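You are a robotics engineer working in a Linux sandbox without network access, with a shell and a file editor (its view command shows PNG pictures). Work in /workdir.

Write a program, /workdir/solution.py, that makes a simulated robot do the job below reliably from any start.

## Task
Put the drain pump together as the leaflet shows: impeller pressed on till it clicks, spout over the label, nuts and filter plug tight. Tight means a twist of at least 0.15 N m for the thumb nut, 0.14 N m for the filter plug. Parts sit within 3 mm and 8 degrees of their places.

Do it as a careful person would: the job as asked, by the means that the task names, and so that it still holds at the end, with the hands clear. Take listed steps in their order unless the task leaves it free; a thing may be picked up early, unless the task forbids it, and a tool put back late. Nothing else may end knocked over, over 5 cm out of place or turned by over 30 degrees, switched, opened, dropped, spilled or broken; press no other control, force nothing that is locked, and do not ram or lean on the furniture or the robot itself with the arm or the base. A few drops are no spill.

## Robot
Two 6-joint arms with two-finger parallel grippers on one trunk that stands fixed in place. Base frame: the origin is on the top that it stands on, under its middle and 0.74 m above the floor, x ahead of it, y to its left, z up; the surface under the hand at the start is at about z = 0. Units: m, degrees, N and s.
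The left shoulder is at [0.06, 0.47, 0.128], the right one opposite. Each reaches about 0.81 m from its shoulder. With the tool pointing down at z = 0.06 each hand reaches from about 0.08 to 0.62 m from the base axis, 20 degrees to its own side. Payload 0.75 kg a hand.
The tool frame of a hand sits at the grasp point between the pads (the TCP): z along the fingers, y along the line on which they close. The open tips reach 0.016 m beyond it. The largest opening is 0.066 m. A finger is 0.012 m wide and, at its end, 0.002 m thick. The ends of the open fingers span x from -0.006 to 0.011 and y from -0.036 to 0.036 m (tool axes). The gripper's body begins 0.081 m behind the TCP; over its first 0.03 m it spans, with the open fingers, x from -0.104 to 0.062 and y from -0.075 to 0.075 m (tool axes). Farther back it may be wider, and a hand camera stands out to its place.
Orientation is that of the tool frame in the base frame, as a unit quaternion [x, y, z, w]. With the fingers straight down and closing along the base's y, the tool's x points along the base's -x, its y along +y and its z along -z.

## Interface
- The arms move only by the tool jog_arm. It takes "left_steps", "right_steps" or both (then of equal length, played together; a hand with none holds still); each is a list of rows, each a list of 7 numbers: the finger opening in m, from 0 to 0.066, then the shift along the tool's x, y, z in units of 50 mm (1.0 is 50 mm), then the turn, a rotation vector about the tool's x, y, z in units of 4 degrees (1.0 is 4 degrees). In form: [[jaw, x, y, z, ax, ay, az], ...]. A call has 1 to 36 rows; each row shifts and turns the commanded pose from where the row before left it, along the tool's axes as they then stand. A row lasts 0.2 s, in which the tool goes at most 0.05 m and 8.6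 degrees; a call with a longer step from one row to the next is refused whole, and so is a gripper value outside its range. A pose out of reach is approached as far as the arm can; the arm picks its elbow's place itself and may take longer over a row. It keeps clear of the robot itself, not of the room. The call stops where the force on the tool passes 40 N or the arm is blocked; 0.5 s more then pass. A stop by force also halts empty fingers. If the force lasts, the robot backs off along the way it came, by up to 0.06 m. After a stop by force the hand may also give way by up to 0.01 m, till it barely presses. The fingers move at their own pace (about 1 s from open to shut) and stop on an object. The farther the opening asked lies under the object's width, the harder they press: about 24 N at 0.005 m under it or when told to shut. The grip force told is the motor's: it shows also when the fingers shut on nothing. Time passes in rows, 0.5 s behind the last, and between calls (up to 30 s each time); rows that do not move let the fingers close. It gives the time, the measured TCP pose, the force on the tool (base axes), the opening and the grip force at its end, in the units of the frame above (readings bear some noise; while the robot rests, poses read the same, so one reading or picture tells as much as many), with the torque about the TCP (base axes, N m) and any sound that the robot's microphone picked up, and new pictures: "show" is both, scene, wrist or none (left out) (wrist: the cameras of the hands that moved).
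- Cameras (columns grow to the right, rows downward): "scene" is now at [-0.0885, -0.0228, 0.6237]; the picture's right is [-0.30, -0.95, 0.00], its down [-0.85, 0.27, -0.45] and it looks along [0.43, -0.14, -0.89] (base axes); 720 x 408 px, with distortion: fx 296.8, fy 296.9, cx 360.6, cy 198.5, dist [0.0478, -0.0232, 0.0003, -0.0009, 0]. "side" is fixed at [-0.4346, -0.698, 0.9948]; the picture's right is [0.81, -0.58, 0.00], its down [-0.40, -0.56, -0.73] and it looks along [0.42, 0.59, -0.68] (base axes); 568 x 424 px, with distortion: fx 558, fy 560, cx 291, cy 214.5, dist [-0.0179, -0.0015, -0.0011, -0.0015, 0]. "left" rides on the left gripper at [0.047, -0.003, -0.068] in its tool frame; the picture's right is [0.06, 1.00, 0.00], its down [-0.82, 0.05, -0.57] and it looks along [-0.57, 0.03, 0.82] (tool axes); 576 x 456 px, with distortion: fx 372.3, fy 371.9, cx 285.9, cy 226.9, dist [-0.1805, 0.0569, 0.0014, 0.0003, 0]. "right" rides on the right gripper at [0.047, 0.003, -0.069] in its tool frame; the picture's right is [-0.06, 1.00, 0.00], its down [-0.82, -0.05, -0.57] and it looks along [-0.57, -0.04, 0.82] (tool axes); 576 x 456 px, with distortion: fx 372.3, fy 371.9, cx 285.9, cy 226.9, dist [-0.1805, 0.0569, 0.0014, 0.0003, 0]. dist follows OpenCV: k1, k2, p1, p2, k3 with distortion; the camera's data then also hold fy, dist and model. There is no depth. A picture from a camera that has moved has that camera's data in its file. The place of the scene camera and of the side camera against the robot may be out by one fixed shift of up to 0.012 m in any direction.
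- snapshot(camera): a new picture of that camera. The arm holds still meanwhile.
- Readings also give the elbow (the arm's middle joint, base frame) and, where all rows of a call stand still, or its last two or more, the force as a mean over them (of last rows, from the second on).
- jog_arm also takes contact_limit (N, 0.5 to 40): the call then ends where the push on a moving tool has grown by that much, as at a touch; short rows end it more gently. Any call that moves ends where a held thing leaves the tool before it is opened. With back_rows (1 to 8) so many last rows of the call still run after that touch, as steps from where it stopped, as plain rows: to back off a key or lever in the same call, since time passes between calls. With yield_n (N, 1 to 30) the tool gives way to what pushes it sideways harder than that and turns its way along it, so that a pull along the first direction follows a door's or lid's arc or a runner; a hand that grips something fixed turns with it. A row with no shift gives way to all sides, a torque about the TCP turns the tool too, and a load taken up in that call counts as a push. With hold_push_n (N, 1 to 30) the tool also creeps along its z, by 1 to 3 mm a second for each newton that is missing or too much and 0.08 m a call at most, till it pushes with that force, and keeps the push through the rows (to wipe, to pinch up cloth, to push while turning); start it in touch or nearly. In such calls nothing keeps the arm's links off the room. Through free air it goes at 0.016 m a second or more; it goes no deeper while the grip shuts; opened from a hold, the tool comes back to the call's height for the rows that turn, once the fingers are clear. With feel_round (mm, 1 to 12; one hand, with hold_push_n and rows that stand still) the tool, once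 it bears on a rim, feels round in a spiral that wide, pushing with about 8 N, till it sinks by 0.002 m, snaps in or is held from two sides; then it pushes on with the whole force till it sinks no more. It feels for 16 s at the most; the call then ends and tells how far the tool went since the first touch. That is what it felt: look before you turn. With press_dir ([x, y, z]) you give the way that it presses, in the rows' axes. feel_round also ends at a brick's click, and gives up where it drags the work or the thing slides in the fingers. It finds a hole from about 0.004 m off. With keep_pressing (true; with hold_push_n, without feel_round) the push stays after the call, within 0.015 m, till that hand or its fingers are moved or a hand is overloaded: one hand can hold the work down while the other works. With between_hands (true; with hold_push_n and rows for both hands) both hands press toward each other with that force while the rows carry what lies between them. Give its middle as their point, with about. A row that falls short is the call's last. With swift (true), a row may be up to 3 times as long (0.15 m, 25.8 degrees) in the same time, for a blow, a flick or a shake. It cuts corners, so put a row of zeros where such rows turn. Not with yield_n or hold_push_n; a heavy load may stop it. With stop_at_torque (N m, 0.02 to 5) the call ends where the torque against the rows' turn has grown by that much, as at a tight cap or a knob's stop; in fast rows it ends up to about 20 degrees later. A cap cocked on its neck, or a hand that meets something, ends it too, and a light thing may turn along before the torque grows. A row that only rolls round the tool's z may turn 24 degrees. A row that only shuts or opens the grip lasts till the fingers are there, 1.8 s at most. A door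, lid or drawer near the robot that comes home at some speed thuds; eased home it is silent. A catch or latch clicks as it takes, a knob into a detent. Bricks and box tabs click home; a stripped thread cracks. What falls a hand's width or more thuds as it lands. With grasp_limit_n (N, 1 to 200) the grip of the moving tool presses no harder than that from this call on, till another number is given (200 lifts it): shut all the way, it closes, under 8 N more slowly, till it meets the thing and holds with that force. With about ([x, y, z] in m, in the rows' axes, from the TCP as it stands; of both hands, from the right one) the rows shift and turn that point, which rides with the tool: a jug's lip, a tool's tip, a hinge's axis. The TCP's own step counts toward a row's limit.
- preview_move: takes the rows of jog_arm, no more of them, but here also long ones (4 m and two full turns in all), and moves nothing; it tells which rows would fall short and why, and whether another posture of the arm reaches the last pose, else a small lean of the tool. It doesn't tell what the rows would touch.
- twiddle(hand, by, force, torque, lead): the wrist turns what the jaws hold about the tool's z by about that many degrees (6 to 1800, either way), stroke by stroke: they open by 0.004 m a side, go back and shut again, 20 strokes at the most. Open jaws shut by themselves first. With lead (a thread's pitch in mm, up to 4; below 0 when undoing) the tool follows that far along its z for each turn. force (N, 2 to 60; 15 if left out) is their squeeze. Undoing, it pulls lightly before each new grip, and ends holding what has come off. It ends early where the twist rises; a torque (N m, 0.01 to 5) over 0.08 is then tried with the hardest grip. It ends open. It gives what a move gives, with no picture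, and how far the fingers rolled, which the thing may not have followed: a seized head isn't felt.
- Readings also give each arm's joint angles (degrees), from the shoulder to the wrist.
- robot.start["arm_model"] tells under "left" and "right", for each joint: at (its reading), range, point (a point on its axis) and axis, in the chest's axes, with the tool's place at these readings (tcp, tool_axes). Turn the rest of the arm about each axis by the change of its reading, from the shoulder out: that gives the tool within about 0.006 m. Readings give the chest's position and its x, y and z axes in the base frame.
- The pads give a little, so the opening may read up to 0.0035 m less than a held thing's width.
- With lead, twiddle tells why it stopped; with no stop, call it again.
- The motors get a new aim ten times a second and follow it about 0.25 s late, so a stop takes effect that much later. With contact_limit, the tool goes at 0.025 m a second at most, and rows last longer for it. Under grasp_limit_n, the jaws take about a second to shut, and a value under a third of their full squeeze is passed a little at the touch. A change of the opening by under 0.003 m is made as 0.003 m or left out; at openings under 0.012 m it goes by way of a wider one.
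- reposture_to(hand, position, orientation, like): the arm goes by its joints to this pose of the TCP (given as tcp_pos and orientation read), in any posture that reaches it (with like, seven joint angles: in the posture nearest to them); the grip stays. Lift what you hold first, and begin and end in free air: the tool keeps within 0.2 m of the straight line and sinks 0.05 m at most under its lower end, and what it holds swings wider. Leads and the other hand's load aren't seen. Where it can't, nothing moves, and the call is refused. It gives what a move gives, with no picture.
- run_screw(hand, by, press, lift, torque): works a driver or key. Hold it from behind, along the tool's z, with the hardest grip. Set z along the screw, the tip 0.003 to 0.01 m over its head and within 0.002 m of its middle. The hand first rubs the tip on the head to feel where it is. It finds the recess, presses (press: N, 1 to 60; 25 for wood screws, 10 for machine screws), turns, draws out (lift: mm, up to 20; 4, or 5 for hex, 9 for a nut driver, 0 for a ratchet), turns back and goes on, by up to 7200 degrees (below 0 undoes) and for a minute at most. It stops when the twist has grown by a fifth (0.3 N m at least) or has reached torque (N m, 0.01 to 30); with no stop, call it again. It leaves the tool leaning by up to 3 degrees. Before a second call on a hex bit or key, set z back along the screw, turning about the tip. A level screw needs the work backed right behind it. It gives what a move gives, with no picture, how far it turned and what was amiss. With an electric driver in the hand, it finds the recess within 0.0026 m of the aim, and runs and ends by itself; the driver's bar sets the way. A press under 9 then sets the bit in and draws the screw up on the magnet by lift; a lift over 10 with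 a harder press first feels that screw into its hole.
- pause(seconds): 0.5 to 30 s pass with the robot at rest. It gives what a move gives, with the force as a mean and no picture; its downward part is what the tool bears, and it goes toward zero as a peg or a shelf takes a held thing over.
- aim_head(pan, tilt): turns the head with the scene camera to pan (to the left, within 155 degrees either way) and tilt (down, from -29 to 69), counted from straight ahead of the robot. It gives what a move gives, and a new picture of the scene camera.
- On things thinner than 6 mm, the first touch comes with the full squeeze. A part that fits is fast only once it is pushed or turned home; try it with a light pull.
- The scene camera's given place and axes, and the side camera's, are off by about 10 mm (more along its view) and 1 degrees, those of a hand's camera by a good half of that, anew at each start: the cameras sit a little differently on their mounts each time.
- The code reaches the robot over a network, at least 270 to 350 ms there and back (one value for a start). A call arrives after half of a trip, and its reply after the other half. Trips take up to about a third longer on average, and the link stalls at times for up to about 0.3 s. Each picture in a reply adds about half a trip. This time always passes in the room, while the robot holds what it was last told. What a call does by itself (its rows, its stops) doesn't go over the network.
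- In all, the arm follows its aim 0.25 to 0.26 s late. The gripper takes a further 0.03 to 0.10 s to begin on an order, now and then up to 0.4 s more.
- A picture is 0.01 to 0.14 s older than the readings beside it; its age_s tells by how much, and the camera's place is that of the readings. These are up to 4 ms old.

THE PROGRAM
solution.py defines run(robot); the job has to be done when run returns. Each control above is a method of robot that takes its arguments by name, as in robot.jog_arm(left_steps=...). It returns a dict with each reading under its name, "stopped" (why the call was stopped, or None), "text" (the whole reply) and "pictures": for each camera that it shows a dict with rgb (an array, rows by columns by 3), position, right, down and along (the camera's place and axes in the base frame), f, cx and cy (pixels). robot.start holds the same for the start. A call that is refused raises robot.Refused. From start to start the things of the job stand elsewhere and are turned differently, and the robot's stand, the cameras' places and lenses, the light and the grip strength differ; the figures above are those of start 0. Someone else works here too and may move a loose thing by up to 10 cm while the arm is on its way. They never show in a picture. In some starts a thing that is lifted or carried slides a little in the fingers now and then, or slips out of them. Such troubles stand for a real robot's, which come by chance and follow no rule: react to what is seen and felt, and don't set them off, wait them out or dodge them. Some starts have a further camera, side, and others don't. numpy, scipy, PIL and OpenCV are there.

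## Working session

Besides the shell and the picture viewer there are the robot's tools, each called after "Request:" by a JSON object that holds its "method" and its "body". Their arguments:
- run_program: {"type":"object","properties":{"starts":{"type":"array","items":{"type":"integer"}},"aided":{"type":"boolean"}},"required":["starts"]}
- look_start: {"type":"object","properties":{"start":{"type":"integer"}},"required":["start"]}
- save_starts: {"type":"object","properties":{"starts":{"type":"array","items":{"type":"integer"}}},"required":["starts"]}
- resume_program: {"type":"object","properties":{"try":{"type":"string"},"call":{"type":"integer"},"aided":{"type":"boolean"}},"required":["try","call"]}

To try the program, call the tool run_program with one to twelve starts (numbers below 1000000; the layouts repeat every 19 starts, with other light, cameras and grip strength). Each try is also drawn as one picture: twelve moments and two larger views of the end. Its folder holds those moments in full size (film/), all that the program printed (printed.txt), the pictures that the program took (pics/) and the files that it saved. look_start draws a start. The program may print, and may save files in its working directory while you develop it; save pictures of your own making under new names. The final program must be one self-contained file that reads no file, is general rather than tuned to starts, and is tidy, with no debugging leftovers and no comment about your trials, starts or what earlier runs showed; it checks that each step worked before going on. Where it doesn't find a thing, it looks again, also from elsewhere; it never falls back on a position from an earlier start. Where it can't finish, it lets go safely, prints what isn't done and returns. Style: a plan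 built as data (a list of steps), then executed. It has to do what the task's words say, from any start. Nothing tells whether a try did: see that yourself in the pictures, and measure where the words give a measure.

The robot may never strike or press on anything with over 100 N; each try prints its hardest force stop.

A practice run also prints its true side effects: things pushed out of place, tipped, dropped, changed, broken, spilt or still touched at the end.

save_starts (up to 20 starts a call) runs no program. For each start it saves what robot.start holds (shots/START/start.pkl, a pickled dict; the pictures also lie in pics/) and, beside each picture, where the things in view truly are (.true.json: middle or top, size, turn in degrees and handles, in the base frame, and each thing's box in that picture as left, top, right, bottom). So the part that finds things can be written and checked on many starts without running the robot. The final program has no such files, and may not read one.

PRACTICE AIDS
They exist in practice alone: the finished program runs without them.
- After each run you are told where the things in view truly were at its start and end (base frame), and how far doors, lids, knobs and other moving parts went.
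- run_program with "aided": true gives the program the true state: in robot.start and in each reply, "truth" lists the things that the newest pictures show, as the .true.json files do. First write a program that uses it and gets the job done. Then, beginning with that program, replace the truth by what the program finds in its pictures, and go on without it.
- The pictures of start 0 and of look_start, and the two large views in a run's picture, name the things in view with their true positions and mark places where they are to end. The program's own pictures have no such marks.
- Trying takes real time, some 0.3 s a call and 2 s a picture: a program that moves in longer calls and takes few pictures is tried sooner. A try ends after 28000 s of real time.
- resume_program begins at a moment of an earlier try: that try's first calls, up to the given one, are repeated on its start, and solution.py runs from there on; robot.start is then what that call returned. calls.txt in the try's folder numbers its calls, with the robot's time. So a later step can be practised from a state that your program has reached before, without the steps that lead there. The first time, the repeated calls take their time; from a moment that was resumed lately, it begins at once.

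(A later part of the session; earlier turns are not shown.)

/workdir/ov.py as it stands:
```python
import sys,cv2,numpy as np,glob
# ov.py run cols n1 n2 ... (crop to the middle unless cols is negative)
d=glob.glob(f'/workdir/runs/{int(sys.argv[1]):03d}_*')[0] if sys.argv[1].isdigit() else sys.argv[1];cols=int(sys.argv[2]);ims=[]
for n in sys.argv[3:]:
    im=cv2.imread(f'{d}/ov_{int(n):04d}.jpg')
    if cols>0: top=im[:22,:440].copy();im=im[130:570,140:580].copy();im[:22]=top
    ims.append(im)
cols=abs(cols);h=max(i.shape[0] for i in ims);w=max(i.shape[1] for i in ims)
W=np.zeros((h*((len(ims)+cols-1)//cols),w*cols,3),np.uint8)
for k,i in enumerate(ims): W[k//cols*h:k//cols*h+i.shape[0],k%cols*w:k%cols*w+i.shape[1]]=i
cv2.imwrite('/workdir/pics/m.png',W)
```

```bash
cd /workdir && cat src/80_job.py; cat build.py dev/hooks.py
```

```text
# ---------------------------------------------------------------- the job

@dataclass
class Grip:
    """How a part is taken."""
    height: float             # of the fingertips over its foot
    width: float
    force: float = 200.0
    gap: float = 16.0         # how much wider the fingers open
    yaw: float = 0.0          # of the hand against the part, where the part is not round
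    aside: float = 0.0        # of the fingertips from its axis, along the line on which they close
    lean: float = 0.0         # of the hand to that side

    def tool(self, place, yaw=0.0):
        tips = frame((0, self.aside, self.height), rotation((-self.lean, 0, 0)))
        return upright(place, yaw) @ tips @ DOWN @ frame((-PAD, 0, -TIP))


@dataclass
class Fitting:
    """A part and its place in the motor's frame: its foot first meets the pump at `rim` and ends at `seat`."""
    name: str
    shape: Shape
    side: str
    grip: Grip
    rim: float
    seat: float
    at: tuple = (0.0, 0.0)
    guide: str = None         # the part whose axis it goes onto
    yaw: float = 0.0          # of the hand against the motor
    push: float = 0.0


class Job:
    def __init__(self, robot):
        self.link, self.belief = Link(robot), Belief()
        self.hands = {side: Hand(self.link, self.belief, side) for side in ("left", "right")}
        self.bench = Bench(self.link, self.belief)
        self.motor, self.parts = self.bench.motor, self.bench.parts

    # ------------------------------------------------------------ getting about

    def travel(self, hand, goal, clear=150.0):
        """Goes to a pose by way of a height at which the TCP clears everything."""
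        start = hand.pose()
        if np.linalg.norm((goal - start)[:2, 3]) < 15:
            return hand.move(goal)
        height = max(clear, min(start[2, 3], goal[2, 3]))
        hand.move(*(shifted(pose, max(height - pose[2, 3], 0) * UP) for pose in (start, goal)), goal)

    def park(self, side):
        hand = self.hands[side]
        rest = shifted(DOWN, (230, 340 if side == "left" else -340, 220))
        hand.move(*(shifted(pose, max(max(hand.pose()[2, 3], 220) - pose[2, 3], 0) * UP) for pose in (hand.pose(), rest)),
                  rest, learn=False)
        hand.reposture(hand.joints)

    def survey(self):
        start = self.link.robot.start["pictures"]
        for side, hand in self.hands.items():
            hand.find_fingers(Picture(start[side]))
        for side in self.hands:
            self.park(side)
        if not self.bench.survey(Picture(start["scene"])):
            raise Trouble("the motor and the boards are not in sight")

    def calibrate(self, side):
        hand = self.hands[side]
        inward = -1 if side == "left" else 1
        for yaw, lean, distance in ((60, 15, 220), (90, 0, 190), (20, 25, 190)):
            self.travel(hand, hand.vantage(self.motor.place() + FLANGE * UP, distance, inward * yaw * DEG, lean * DEG))
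            picture = hand.picture()
            hand.find_fingers(picture)
            self.bench.observe(hand, picture, self.motor)

    def look(self, hand, anchor):
        picture = hand.picture()
        anchor.doubt(0.3, 0, 0.2)
        self.bench.observe(hand, picture, anchor)
        return picture

    # ------------------------------------------------------------ taking a part

    def find(self, hand, part):
        board = self.bench.boards[hand.side]
        self.travel(hand, hand.vantage(board.place() + BOARD_TOP * UP, 270, 0, 15 * DEG))
        picture = self.look(hand, board)
        if not self.bench.search(hand, picture, part, board.place(), 140):
            raise Trouble(f"the {part.name} is not in sight")

    def pick(self, fitting):
        hand, grip = self.hands[fitting.side], fitting.grip
        part = self.parts.setdefault(fitting.name, Thing(self.belief, fitting.name, fitting.shape))
        board = self.bench.boards[hand.side]
        hand.jaw = WIDEST

        def over(up):
            yaw = wrap(yaw_of(part.pose()) + grip.yaw, part.shape.period) if part.shape.period else 0.0
            return shifted(grip.tool(part.place(), yaw), up * UP)

        clear = part.shape.height - grip.height
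        for _ in range(4):
            hand.jaw = WIDEST
            self.find(hand, part)
            hand.jaw = min(grip.width + grip.gap, WIDEST)
            for up in (clear + 45, clear + 8):
                self.travel(hand, over(up))
                if not self.bench.observe(hand, self.look(hand, board), part):
                    break
            else:
                break
        hand.approach(over(3), 1.0)
        self.bench.observe(hand, self.look(hand, board), part)
        hand.approach(over(0), 0.8)
        hand.grip(0, grasp_limit_n=grip.force)
        hold = inverse(hand.pose()) @ part.pose()
        note("grip", hand.opening(), hand.reading("gripper_force"), hold[:3, 3])  # dev
        hold[1, 3] = -grip.aside
        hand.take(part, hold)
        self.bench.observe_load(hand, hand.picture())
        hand.rise(32, stride=5)
        self.bench.observe_load(hand, hand.picture())

    # ------------------------------------------------------------ putting it on

    def axis(self, fitting):
        return self.parts[fitting.guide].place()[:2] if fitting.guide else carry(self.motor.pose(), (*fitting.at, 0))[:2]

    def over(self, hand, fitting, foot):
        """The tool's pose that holds the load upright over its place, with its foot at this height."""
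        yaw, back = yaw_of(self.motor.pose()), inverse(hand.held())
        if fitting.shape is not HOUSING:
            yaw += fitting.yaw + yaw_of(DOWN) - yaw_of(back)
        return upright((*self.axis(fitting), foot), yaw) @ back

    def foot(self, hand):
        return (hand.pose() @ hand.held())[2, 3]

    def report(self, hand, fitting, tag):  # dev
        held = hand.pose() @ hand.held()  # dev
        note(tag, "load", held[:3, 3] - self.motor.place(), "tilt", held[:2, 2] / DEG, "F", hand.reading("contact_force"), hand.reading("wrist_torque")[2], "w", hand.opening(), self.link.reply.get("sound"), truth(self, fitting.name))  # dev

    def aim(self, hand, fitting):
        self.travel(hand, self.over(hand, fitting, max(fitting.rim, STUD_TOP) + 15), clear=hand.held()[2, 3] + 145)
        for up, tolerance in ((12, 3.0), (3, 1.0)):
            hand.approach(self.over(hand, fitting, fitting.rim + up), tolerance)
            self.bench.observe_load(hand, self.look(hand, self.motor))
            self.report(hand, fitting, "hover")  # dev

    def enter(self, hand, fitting, depth=5.0):
        for _ in range(6):
            hand.approach(self.over(hand, fitting, fitting.rim + 2))
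            hand.move(self.over(hand, fitting, fitting.rim - depth), stride=1.5, learn=False)
            self.report(hand, fitting, "enter")  # dev
            if self.foot(hand) < fitting.rim - depth / 2:
                return
            self.bench.observe_load(hand, self.look(hand, self.motor))
            self.report(hand, fitting, "on rim")  # dev
        raise Trouble(f"the {fitting.name} does not go on")

    def press(self, hand, fitting):
        for _ in range(6):
            before = self.foot(hand)
            hand.move(self.over(hand, fitting, max(before - 16, fitting.seat - 2)), stride=1.5, learn=False)
            self.report(hand, fitting, "lower")  # dev
            if self.foot(hand) > before - 4 or self.foot(hand) < fitting.seat + 1:
                break
        for push in np.arange(3, fitting.push + 1, 3):
            if self.foot(hand) < fitting.seat + 0.7:
                break
            hand.move(self.over(hand, fitting, self.foot(hand) - 1.5), stride=1.5, learn=False, push=push)
            self.report(hand, fitting, f"press {push}")  # dev
        hand.move(hand.pose(), learn=False)

    def release(self, hand, fitting):
        part = hand.load
        local = inverse(self.motor.pose()) @ hand.pose() @ hand.held()
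        hand.grip(fitting.grip.width + 10)
        hand.load = None
        part.put(upright((*fitting.at, fitting.seat), yaw_of(local)), 0.7, 3, 5 if part.shape.period else 0.1, self.motor)
        hand.rise(max(fitting.rim, STUD_TOP) + 20 + TIP - hand.pose()[2, 3])
        hand.grip(WIDEST)
        picture = self.look(hand, self.motor)
        self.bench.observe(hand, picture, part)
        note("placed", part.local()[:3, 3], truth(self, part.name))  # dev

    def slide_on(self, fitting):
        hand = self.hands[fitting.side]
        self.pick(fitting)
        self.aim(hand, fitting)
        self.enter(hand, fitting)
        self.press(hand, fitting)
        self.bench.observe_load(hand, self.look(hand, self.motor))
        self.report(hand, fitting, "pressed")  # dev
        self.release(hand, fitting)


PLAN = [
    ("find the motor and the boards", Job.survey),
    ("look at the motor with the left hand", Job.calibrate, "left"),
    ("rotor", Job.slide_on, Fitting("rotor", ROTOR, "left", Grip(37, 8), FLANGE, 26)),
    ("plate", Job.slide_on, Fitting("plate", PLATE, "left", Grip(6.5, 21), 86, 56, guide="rotor", push=4)),
    ("seal", Job.slide_on, Fitting("seal", SEAL, "left", Grip(2.5, 19, 5), 86, 69, guide="rotor", push=18)),
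#    ("impeller", Job.slide_on, Fitting("impeller", IMPELLER, "left", Grip(6.5, 17, yaw=45 * DEG, gap=12), 86, 72, guide="rotor", push=28)),
]


def run(robot):
    job = Job(robot)
    for index, (title, action, *arguments) in enumerate(PLAN):
        checkpoint(job, index)  # dev
        action(job, *arguments)
    checkpoint(job, len(PLAN))  # dev
"""build.py [dev [extra.py ...]] -> solution.py"""
import glob,sys,re
dev=len(sys.argv)>1
text=''.join(open(f).read() for f in sorted(glob.glob('/workdir/src/*.py')))
if dev:
    text+='\n'+open('/workdir/dev/hooks.py').read()+''.join(open(f).read() for f in sys.argv[2:])+'\nrun=recorded(run)\n'
else:
    text=''.join(l for l in text.splitlines(True) if not l.rstrip().endswith('# dev'))
compile(text,'solution.py','exec')
open('/workdir/solution.py','w').write(text);print(len(text.splitlines()),'lines')

import pickle,time,traceback,os
np.set_printoptions(precision=2,suppress=True,linewidth=220)
DEV={'calls':[],'shots':0,'out':'.'}
def note(*a):
    print(f"[{len(DEV['calls'])}]",*[f'{x:.2f}' if isinstance(x,(float,np.floating)) else x for x in a])
def trace(*a):
    with open(DEV['out']+'/trace.txt','a') as f: print(f"[{len(DEV['calls'])}]",*a,file=f)
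class Saver(pickle.Pickler):
    def persistent_id(s,o):
        if isinstance(o,Recorder): return 'robot'
        return s.names.get(id(o))
def checkpoint(job,index):
    with open(f"{DEV['out']}/state_{index}.pkl",'wb') as f:
        p=Saver(f);p.names={id(v):k for k,v in globals().items() if isinstance(v,type) and v.__module__==Saver.__module__ or isinstance(v,Shape)}
        p.dump((job,DEV.get('base',0)+len(DEV['calls'])))
    note('=== step',index,'call',DEV.get('base',0)+len(DEV['calls']),'t',job.link.reply['t'])
def restore(path,robot):
    class U(pickle.Unpickler):
        def persistent_load(s,k): return robot if k=='robot' else globals()[k]
    job,DEV['base']=U(open(path,'rb')).load();print('restored',job.link.reply['t'],robot.start['t']);return job
def overlay(pic,items,scale=1.5,rot=True,text=None):
    im=np.clip((pic.root/16)**2-4,0,255).astype(np.uint8)[:,:,::-1]
    im=cv2.resize(im,None,fx=scale,fy=scale,interpolation=cv2.INTER_CUBIC)
    for edges,pose in items:
        if not len(edges.points): continue
        px,n,off,st,sh=pic.nearest_edges(edges,pose,2)
        for q,o,s,h,w in zip(px,off,st,sh,edges.weights):
            if h and w: cv2.circle(im,tuple(np.round(((q+.5)*scale-.5)*16).astype(int)),int(11*scale),(0,255,0) if s>.25 and abs(o)<1 else (255,0,255),-1,cv2.LINE_AA,4)
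    if rot: im=im[::-1,::-1].copy()
    if text: cv2.putText(im,text,(4,16),0,.5,(255,255,0),1,cv2.LINE_AA)
    return im
def tile(ims,cols,out='/workdir/pics/m.png'):
    h=max(i.shape[0] for i in ims);w=max(i.shape[1] for i in ims)
    W=np.zeros((h*((len(ims)+cols-1)//cols),w*cols,3),np.uint8)
    for k,i in enumerate(ims): W[k//cols*h:k//cols*h+i.shape[0],k%cols*w:k%cols*w+i.shape[1]]=i
    cv2.imwrite(out,W)
def show(pic,edges,pose,text):
    if not hasattr(pic,'items'): pic.items=[];pic.text=f"{len(DEV['calls'])}";pic.n=len(DEV['calls'])
    pic.items.append((edges,pose));pic.text+=' '+text
    cv2.imwrite(f"{DEV['out']}/ov_{pic.n:04d}.jpg",overlay(pic,pic.items,1.25,pic.width<600,pic.text),[1,90])
class Recorder:
    def __init__(s,robot): s.r=robot;s.start=robot.start;s.Refused=robot.Refused
    def __getattr__(s,name):
        if name.startswith('__'): raise AttributeError(name)
        def call(**k):
            try: reply=getattr(s.r,name)(**k)
            except s.Refused as e:
                DEV['calls'].append((name,k,str(e)));raise
            DEV['calls'].append((name,k,reply));return reply
        return call
def pack(reply):
    if isinstance(reply,str) or not reply.get('pictures'): return reply
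    return {**reply,'pictures':{c:{**p,'rgb':cv2.imencode('.png',p['rgb'])[1]} for c,p in reply['pictures'].items()}}
def unpack(reply):
    if isinstance(reply,str) or not reply.get('pictures'): return reply
    return {**reply,'pictures':{c:{**p,'rgb':cv2.imdecode(p['rgb'],1)} for c,p in reply['pictures'].items()}}
def recorded(fn):
    def run(robot):
        try: fn(Recorder(robot))
        except Exception: print(traceback.format_exc())
        pickle.dump((pack(robot.start),[(n,k,pack(r)) for n,k,r in DEV['calls']]),open('rec.pkl','wb'))
    return run
def truth(job,name):
    T=job.link.reply.get('truth',[]);M=[t for t in T if t['name']=='pump motor']
    o=np.array(M[0]['centre'])*[1,1,0] if M else 0
    return ' | '.join(f"TRUE {'rel' if M else 'abs'} {(1000*(np.array(t['centre'])-o))[:2].round()} z {(1000*np.array(t['foot_top_z'])).round()} yaw {t['yaw']} tilt {t['tilt']}" for t in T if name.split()[-1] in t['name'] and 'board' not in t['name'] and not ('nut' in name and t['foot_top_z'][0]<0.012))
```

```bash
cd /workdir && cat dev/e5.py dev/e6.py dev/e7.py dev/e3.py dev/e4.py dev/replay.py; ls runs; ls runs/024_start7 | head -30; cat runs/024_start7/printed.txt | tail -80
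```

```text
def run(robot):
    job=restore('/workdir/runs/017_start7/state_11.pkl',robot);job.park('left');h=job.hands['right']
    job.calibrate('right')
    f=Fitting("housing", HOUSING, "right", Grip(49, 40.2, gap=18), STUD_TOP, 62, push=6)
    job.pick(f);note(h.held()[:3,3],rotvec(h.held()[:3,:3]@DOWN[:3,:3])/DEG,truth(job,'housing'))
    job.aim(h,f);checkpoint(job,12)
    job.enter(h,f);job.press(h,f);job.bench.observe_load(h, job.look(h, job.motor));job.report(h,f,'pressed')
    part=h.load;h.grip(52);h.load=None
    part.put(upright((0,0,62)),.7,1.5,1,job.motor);h.rise(40);h.grip(66)
    job.bench.observe(h,job.look(h,job.motor),part);note(part.local()[:3,3],truth(job,'housing'),truth(job,'gasket'))
    checkpoint(job,13)

def run(robot):
    job=restore('/workdir/runs/021_start7/state_15.pkl',robot);h=job.hands['right']
    f=Fitting("first nut", NUT, "right", Grip(6.5, 24), STUD_TOP, 70, at=(0,-STUD_SPAN), yaw=90*DEG)
    A=frame((PAD,0,0))
    def roll(a,n=1,**k): return h.send([h.aim@A@step([0,0,0,0,0,a*DEG*(i+1)/n])@inverse(A) for i in range(n)]+[],**k)
    def tr():
        t=[t for t in job.link.reply['truth'] if 'nut' in t['name'] and t['foot_top_z'][0]>0.03]
        return (round(t[0]['foot_top_z'][0]*1000),t[0]['yaw'],t[0]['tilt']) if t else None
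    def pos(): return (carry(h.pose(),A[:3,3]+TIP*UP)-carry(job.motor.pose(),(*f.at,0))).round(1)
    roll(15,3);h.move(h.pose(),learn=False);h.grip(31);nut=h.load;h.load=None;nut.put(upright((*f.at,74.6)),.3,1,.1,job.motor)
    A=frame((1,0,0))
    def centre():
        nut.doubt(0,1,0);job.bench.observe(h,job.look(h,job.motor),nut);note(nut.local()[:3,3],tr())
        h.approach(upright(nut.place()+(9+TIP)*UP,yaw_of(job.motor.pose())+108*DEG)@DOWN@inverse(A),.8);h.move(h.pose(),learn=False)
    tight=False
    for s in range(70):
        if s%12==0: centre()
        if s==24: checkpoint(job,16)
        h.grip(0);T=[]
        for k in range(4):
            r=roll(9,2);T.append(h.reading('wrist_torque')[2])
            heard=[l for l in r['text'].splitlines() if l.startswith('heard')]
            if heard or r['stopped']: print(heard,r['stopped'])
            if abs(T[-1])>0.14: tight=True;break
        if s%4==0 or tight or max(np.abs(T))>.1: note(s,T,pos(),h.reading('contact_force'),tr(),h.opening())
        if tight: break
        h.grip(31);roll(-36,5)
    for k in range(10):
        r=roll(2);note(h.reading('wrist_torque')[2],h.joints[5]/DEG,tr(),[l for l in r['text'].splitlines() if l.startswith('heard')])
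        if abs(h.reading('wrist_torque')[2])>.3: break
    h.grip(31);job.look(h,job.motor);checkpoint(job,17)

def run(robot):
    job=restore('/workdir/runs/019_start7/state_13.pkl',robot);h=job.hands['right'];l=job.hands['left']
    h.jaw=24;P=np.array([260,-60,200.])
    h.move(upright(P,0)@DOWN);l.move(l.vantage(P+(0,0,25),210,-90*DEG,-45*DEG))
    ims=[]
    for yaw in (0,45,90,135):
        h.move(upright(P,yaw*DEG)@DOWN);p=l.picture();T=inverse(l.camera())@h.pose()
        im=overlay(p,[],1.5,False);view=carry(inverse(T),(0,0,0));side=unit(np.cross(view*(1,1,0),UP))
        if side[0]+side[1]<0: side=-side
        pt=lambda u,z:tuple(((p.pixels(carry(T,u*side+z*UP))+.5)*1.5-.5).round().astype(int).tolist())
        for u in range(-60,61,10):
            for z in range(-80,21,10): cv2.circle(im,pt(u,z),2 if u and z else 3,(0,255,0) if u and z else (0,0,255),-1)
        im=im[::-1,::-1][60:560,180:690].copy();cv2.putText(im,f'{yaw} side {side[:2].round(2)} right={np.sign(pt(0,0)[0]-pt(10,0)[0])}',(4,16),0,.5,(255,255,0),1);ims.append(im)
    tile(ims,4,'fingers.png')

def run(robot):
    global note
    note=lambda *a:None
    link,belief=Link(robot),Belief()
    H={s:Hand(link,belief,s) for s in('left','right')};bench=Bench(link,belief)
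    for h in H.values(): h.find_fingers(Picture(robot.start['pictures'][h.side]))
    bench.survey(Picture(robot.start['pictures']['scene']))
    for s,h in H.items():
        park=shifted(DOWN,(230,340 if s=='left' else -340,220))
        h.move(shifted(DOWN,(*park[:2,3],max(220,h.pose()[2,3]))),park,learn=False);r=h.reposture(h.joints)
    h=H['right'];M=bench.motor;Bd=bench.boards['right']
    for yaw,lean,d in((60,15,220),(90,0,180),(20,25,180)):
        h.move(h.vantage(M.place()+(0,0,55),d,yaw*DEG,lean*DEG));p=h.picture();bench.observe(h,p,M)
    h.jaw=0;G=shifted(DOWN,carry(M.pose(),(-28,-25,55+TIP)));h.move(shifted(G,(0,0,70)));h.move(shifted(G,(0,0,10)));h.move(shifted(G,(0,0,-3)),stride=2,learn=False)
    out=[]
    def rec(tag):
        r=link.call('pause',seconds=1);q=h.joints;J=h.forward(q)[1];e=h.solve(h.aim,q)-q;F=np.array(r['right_mean force']) if 'right_mean force' in r else np.array(r['right_contact_force'])
        out.append((e,F,J,q));print(tag,'e',e/DEG,'F',F,'T',r['right_wrist_torque'],'pos',(h.pose()-G)[:3,3],'tilt',rotvec((h.pose()@inverse(G))[:3,:3])/DEG)
    rec('touch');q0=h.solve(h.aim,h.joints);J=h.forward(h.joints)[1];print(J[:3]/1000)
    A=h.aim.copy()
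    for d in(5,10,15,20): h.send([shifted(A,(0,0,-d))]*2);rec(f'cart{d}')
    h.move(shifted(G,(0,0,10)),learn=False);h.move(shifted(G,(0,0,-3)),stride=2,learn=False);rec('touch');q0=h.solve(h.aim,h.joints)
    for f in(5,10,15,20): h.send([h.forward(q0+J[:3].T@(0,0,-f)/1000/250)[0]]*2);rec(f'jt{f}')
    h.move(shifted(G,(0,0,10)),learn=False);h.move(shifted(G,(0,0,0)),stride=2,learn=False);rec('touch')
    r=h.send([h.aim]*10,hold_push_n=15);print(r['text'][-700:]);rec('hold15')
    h.send([shifted(h.aim,(0,0,30))]);rec('up30')
    h.reposture(h.joints);rec('rep')
    h.jaw=66;h.move(shifted(G,(0,0,100)),learn=False)
    h.move(h.vantage(Bd.place()+(0,0,11),260,0,15*DEG));p=h.picture();bench.observe(h,p,Bd)
    for name,shape in(('housing',HOUSING),('plug',PLUG),('nut',NUT),('nut2',NUT)):
        part=bench.parts[name]=Thing(belief,name,shape,Bd);t=time.time();ok=bench.search(h,p,part,Bd.place(),140);print(name,ok,part.known and part.place(),time.time()-t)
    part=bench.parts['plug'];G=lambda up:shifted(DOWN,part.place()+(0,0,30+TIP+up))
    for up in(60,20): h.move(G(up));p=h.picture();bench.observe(h,p,Bd);bench.observe(h,p,part)
    h.move(G(0),stride=3);print('q',h.joints/DEG,link.reply['t'])
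    for by in(50,360,-200):
        r=link.call('twiddle',hand='right',by=by,force=10);print([l for l in r['text'].split('\n') if not l.startswith(('left','chest','head'))],(h.pose()-G(0))[:3,3])

def run(robot):
    job=Job(robot);job.park('right');h=job.hands['left']
    h.move(shifted(DOWN,(200,0,190)));h.reposture(h.joints)
    a0=h.aim.copy();log=[]
    def rec(): log.append(np.r_[(h.solve(h.aim,h.joints))/DEG,h.joints/DEG,h.forward(h.joints)[1].T@np.r_[h.reading('contact_force'),1000*np.array(h.reading('wrist_torque'))]/1000,h.gap(h.aim,h.read_pose())/[1,1,1,DEG,DEG,DEG]])
    for k in range(10): h.send([h.aim]);rec()
    for k in range(40): h.send([h.aim@step([0,0,0,0,0,0.08*DEG])]);rec()
    for k in range(40): h.send([shifted(h.aim,(0.25,0,0))]);rec()
    for k in range(40): h.send([shifted(h.aim,(0,0.25,0))]);rec()
    for k in range(40):
        c=h.solve(h.aim,h.joints);c[4]+=0.08*DEG;h.send([h.forward(c)[0]]);rec()
    np.save('log.npy',np.array(log))
exec(open('/workdir/dev/common.py').read())
import glob,sys
DEV['out']='/tmp/rp';os.makedirs('/tmp/rp',exist_ok=True)
class Done(BaseException): pass
class Fake:
    class Refused(Exception): pass
    def __init__(s,n,stop=10**9):
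        s.dir=glob.glob(f'/workdir/runs/{n:03d}_*')[0];s.start,s.calls=pickle.load(open(s.dir+'/rec.pkl','rb'));s.start=unpack(s.start);s.i=0;s.stop=stop
    def __getattr__(s,name):
        if name.startswith('__'): raise AttributeError(name)
        def call(**k):
            if s.i>=min(s.stop,len(s.calls)): raise Done()
            n,_,r=s.calls[s.i];s.i+=1
            assert n==name,(s.i,n,name)
            if isinstance(r,str): raise s.Refused(r)
            return unpack(r)
        return call
def job_at(n,state,call):
    """the job as saved at a checkpoint, with the readings and picture of a later call of run n"""
    f=Fake(n);job=restore(state,Recorder(f))
    for _,_,r in f.calls[:call]:
        if not isinstance(r,str):
            job.link.reply={**job.link.reply,**r}
            for l in job.link.listeners: l()
    data=unpack(f.calls[call-1][2])['pictures'];cam=list(data)[0];p=Picture(data[cam])
    if cam in job.hands: job.hands[cam].mask(p)
    return job,p
002_start0
003_start0
004_start0
005_start7
006_start7
007_start7
008_start14
009_start7
010_start7
011_start7
012_start7
013_start7
014_start7
015_start7
016_start7
017_start7
018_start7
019_start7
020_start7
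021_start7
022_start7
023_start7
024_start7
calls.txt
film
film.png
ov_0005.jpg
ov_0100.jpg
ov_0193.jpg
ov_0290.jpg
ov_0387.jpg
ov_0442.jpg
pics
printed.txt
rec.pkl
solution.py
state_16.pkl
state_17.pkl
trace.txt
restored 749.5 749.8
[5] see motor q 0.70 seen 0.74 d [ 0.16 -0.02 -0.12 -0.08 -0.07  0.05] 
[5] see first nut q 0.59 seen 0.99 d [ 0.12 -0.41 -0.51  0.13 -0.05  0.01] 
[5] [  0.1  -47.19  73.92] (75, 73.0, 0)
[13] approach 4 [0.38 0.47 0.25]
[19] 0 [0.04, 0.01, 0.05, 0.06] [-0.2  0.  83.1] [-0.4, -3.1, -3.2] (75, 43.0, 0) 22.30
[47] 4 [-0.01, -0.02, 0.03, 0.04] [ 0.1 -0.2 83.6] [-2.9, -6.1, -0.9] (75, -105.0, 0) 23.70
[75] 8 [0.03, 0.02, 0.07, 0.04] [ 1.6  0.4 83.9] [-1.2, -3.2, 0.4] (74, 96.0, 0) 22.80
[100] see motor q 0.64 seen 0.73 d [ 1.11 -1.6  -0.03 -0.09 -0.02  0.1 ] 
[100] see first nut q 0.57 seen 0.98 d [ 0.31  0.12 -2.17  0.14  0.29  0.04] 
[100] [  0.2  -47.12  72.11] (74, -21.0, 0)
[106] approach 3 [ 0.33 -0.07 -0.73]
[112] 12 [-0.01, 0.02, 0.04, 0.07] [ 1.  -0.7 80.2] [-1.0, -3.8, -2.7] (74, -56.0, 0) 23.20
[140] 16 [0.06, 0.04, 0.03, 0.04] [ 3.1  0.7 82.4] [1.2, -0.5, -1.3] (73, 135.0, 0) 22.30
[168] 20 [0.03, 0.01, 0.06, 0.05] [ 3.8  0.3 82.5] [-0.2, -1.3, 0.5] (73, -36.0, 0) 23.20
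[193] see motor q 0.65 seen 0.68 d [ 3.5  -3.74 -0.31 -0.19 -0.11  1.09] 
[193] see first nut q 0.64 seen 0.86 d [ 0.3  -0.21 -2.14  0.24  0.22  0.04] 
[193] [  0.18 -47.11  70.11] (72, -157.0, 0)
[203] approach 5 [ 4.15 -2.19 -0.73]
[204] === step 16 call 683 t 1029.50
[209] 24 [0.04, 0.05, 0.06, 0.06] [ 4.4 -3.8 78. ] [-1.4, -3.8, -1.4] (72, 169.0, 0) 23.20
[237] 28 [0.04, 0.02, 0.03, 0.02] [ 7.4 -3.3 79.8] [-1.1, 0.6, 0.3] (72, 13.0, 0) 23.50
[265] 32 [0.02, 0.04, 0.03, 0.0] [ 8.9 -3.1 80.1] [-0.2, 1.4, 1.0] (71, -136.0, 0) 22.30
[290] see motor q 0.17 seen 0.66 d [ 0.13 -3.26 -0.82  0.   -0.07  0.46] MISSED
[290] see first nut q 0.20 seen 0.69 d [ 0.77  0.16  0.03 -0.06 -0.    0.04] MISSED
[290] [  0.18 -47.11  70.11] (71, 92.0, 0)
[300] approach 5 [2.27 1.93 6.58]
[] stopped in row 2 (right hand): the held thing left the tool; the commanded pose is now the measured one
[306] 36 [0.01, 0.04, 0.03, 0.03] [ 4.4  2.2 88.5] [-0.8, -0.2, 0.3] (71, 71.0, 0) 0.00
[334] 40 [0.02, 0.04, 0.02, 0.03] [ 5.4  2.3 88.7] [-1.8, -2.4, -0.8] (71, 71.0, 0) 0.00
[362] 44 [0.04, 0.01, 0.01, 0.01] [ 6.6  2.9 90.1] [-0.7, -1.7, -0.1] (71, 71.0, 0) 0.00
[387] see motor q 0.12 seen 0.72 d [ 0.88 -1.6  -0.16 -0.12 -0.07  0.32] MISSED
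[387] see first nut q 0.45 seen 1.00 d [ 6.98 -0.85 -3.28 -0.17  0.11  0.61] 
[387] [  0.22 -47.09  67.38] (71, 71.0, 0)
[397] approach 5 [ 4.56 -0.77 -0.23]
[403] 48 [0.01, 0.04, 0.05, 0.04] [ 6.3 -2.  76.2] [-2.6, -5.6, -0.5] (71, 44.0, 0) 22.30
[424] 51 [0.04, 0.03, 0.07, 0.11] [ 8.2 -0.6 77.6] [-1.4, -1.6, -1.3] (70, -88.0, 0) 22.30
[431] 52 [0.0, 0.03, 0.01, 0.14] [ 8.3 -1.3 77.8] [-1.3, -0.9, -0.3] (70, -131.0, 0) 22.40
[438] 53 [0.04, 0.03, 0.01, 0.53] [ 9.2 -1.  77.8] [-2.5, -4.5, 3.4] (70, -175.0, 0) 22.30
[439] 0.71 3.29 (70, -178.0, 0) []
[442] see motor q 0.19 seen 0.87 d [-1.75 -3.27 -0.01 -0.11 -0.01  0.69] MISSED
[442] === step 17 call 921 t 1356.40
```

```bash
cd /workdir && ls start0/pics shots | head -40; cat shots/0/pics/*scene*.true.json 2>/dev/null | head -150 || true
```

```text
shots:
0
1
10
11
12
13
14
15
16
17
18
2
3
4
5
6
7
8
9

start0/pics:
000_left.json
000_left.png
000_right.json
000_right.png
000_scene.json
000_scene.png
000_side.json
000_side.png
{"time_s": 0.0, "things": [{"name": "pump motor", "centre": [0.19, -0.032, 0.044], "size": [0.15, 0.11, 0.087], "yaw": -101.0, "tilt": 0, "foot_top_z": [0.0, 0.087], "box": [294, 185, 363, 240]}, {"name": "rotor", "centre": [0.23, 0.15, 0.041], "size": [0.02, 0.02, 0.06], "yaw": -90.0, "tilt": 0, "foot_top_z": [0.011, 0.071], "box": [230, 204, 246, 220]}, {"name": "bearing plate", "centre": [0.13, 0.26, 0.018], "size": [0.043, 0.043, 0.013], "yaw": -90.0, "tilt": 0, "foot_top_z": [0.011, 0.024], "box": [180, 265, 203, 287]}, {"name": "shaft seal", "centre": [0.13, 0.2, 0.016], "size": [0.019, 0.019, 0.009], "yaw": -90.0, "tilt": 0, "foot_top_z": [0.011, 0.02], "box": [217, 262, 228, 272]}, {"name": "gasket ring", "centre": [0.23, 0.245, 0.022], "size": [0.069, 0.069, 0.006], "yaw": -90.0, "tilt":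 0, "foot_top_z": [0.019, 0.025], "box": [177, 212, 213, 244]}, {"name": "pump housing", "centre": [0.227, -0.27, 0.044], "size": [0.124, 0.091, 0.066], "yaw": -90.0, "tilt": 0, "foot_top_z": [0.011, 0.077], "box": [393, 144, 444, 185]}, {"name": "impeller", "centre": [0.13, 0.14, 0.018], "size": [0.038, 0.038, 0.014], "yaw": -90.0, "tilt": 0, "foot_top_z": [0.011, 0.025], "box": [242, 248, 262, 267]}, {"name": "thumb nut", "centre": [0.125, -0.25, 0.019], "size": [0.025, 0.025, 0.015], "yaw": 0.0, "tilt": 0, "foot_top_z": [0.011, 0.026], "box": [423, 203, 435, 215]}, {"name": "thumb nut", "centre": [0.125, -0.305, 0.019], "size": [0.025, 0.025, 0.015], "yaw": 0.0, "tilt": 0, "foot_top_z": [0.011, 0.026], "box": [446, 197, 459, 208]}, {"name": "filter plug", "centre": [0.13, -0.185, 0.036], "size": [0.044, 0.044, 0.042], "yaw": 0.0, "tilt": 0, "foot_top_z": [0.015, 0.057], "box": [392, 199, 413, 220]}, {"name": "pump leaflet", "centre": [0.403, 0.309, 0.133], "size": [0.42, 0.193, 0.265], "yaw": -89.0, "tilt": 0, "foot_top_z": [0.0, 0.265], "box": [-15, 41, 263, 235]}, {"name": "rotor board", "centre": [0.18, 0.2, 0.012], "size": [0.2, 0.2, 0.023], "yaw": -90.0, "tilt": 0, "foot_top_z": [0.0, 0.023], "box": [170, 193, 278, 308]}, {"name": "housing board", "centre": [0.18, -0.24, 0.021], "size": [0.2, 0.2, 0.041], "yaw": -90.0, "tilt": 0, "foot_top_z": [0.0, 0.041], "box": [361, 148, 474, 245]}]}
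```

View /workdir/runs/024_start7/film.png

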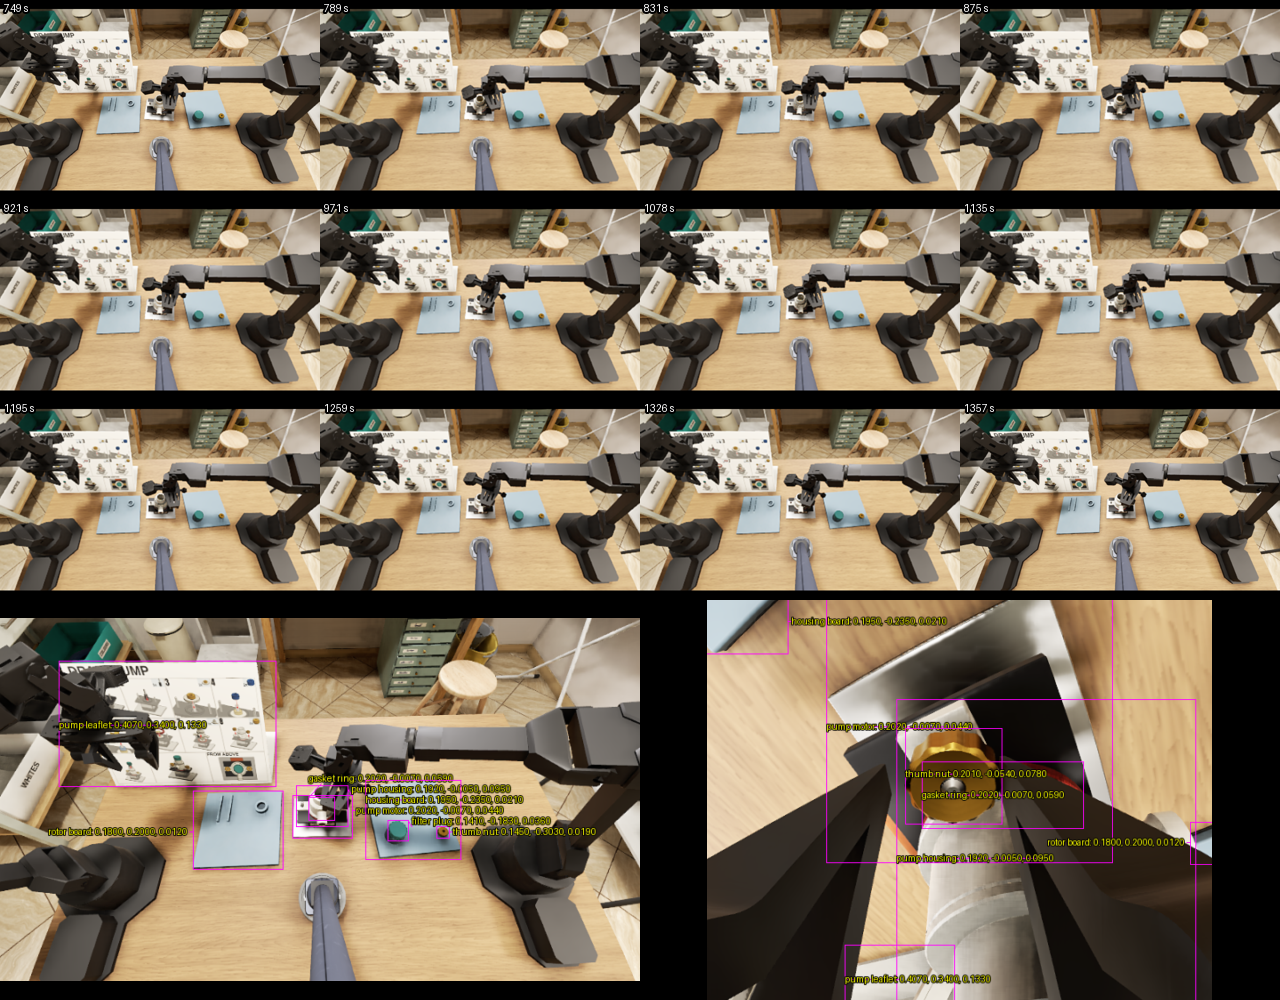

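View /workdir/start0/pics/000_side.png

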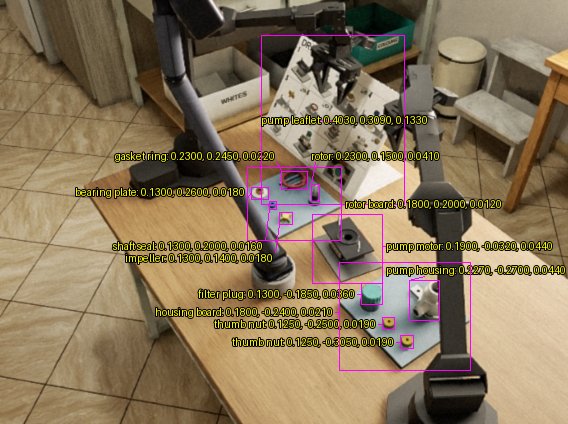

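```bash
cd /workdir && python3 ov.py 24 3 5 100 193 290 387 442 && cp pics/m.png pics/m24.png; ls pics | head -50
```

```text
housing.png
m.png
m2.png
m24.png
m_scene.png
nut.png
plug.png
```

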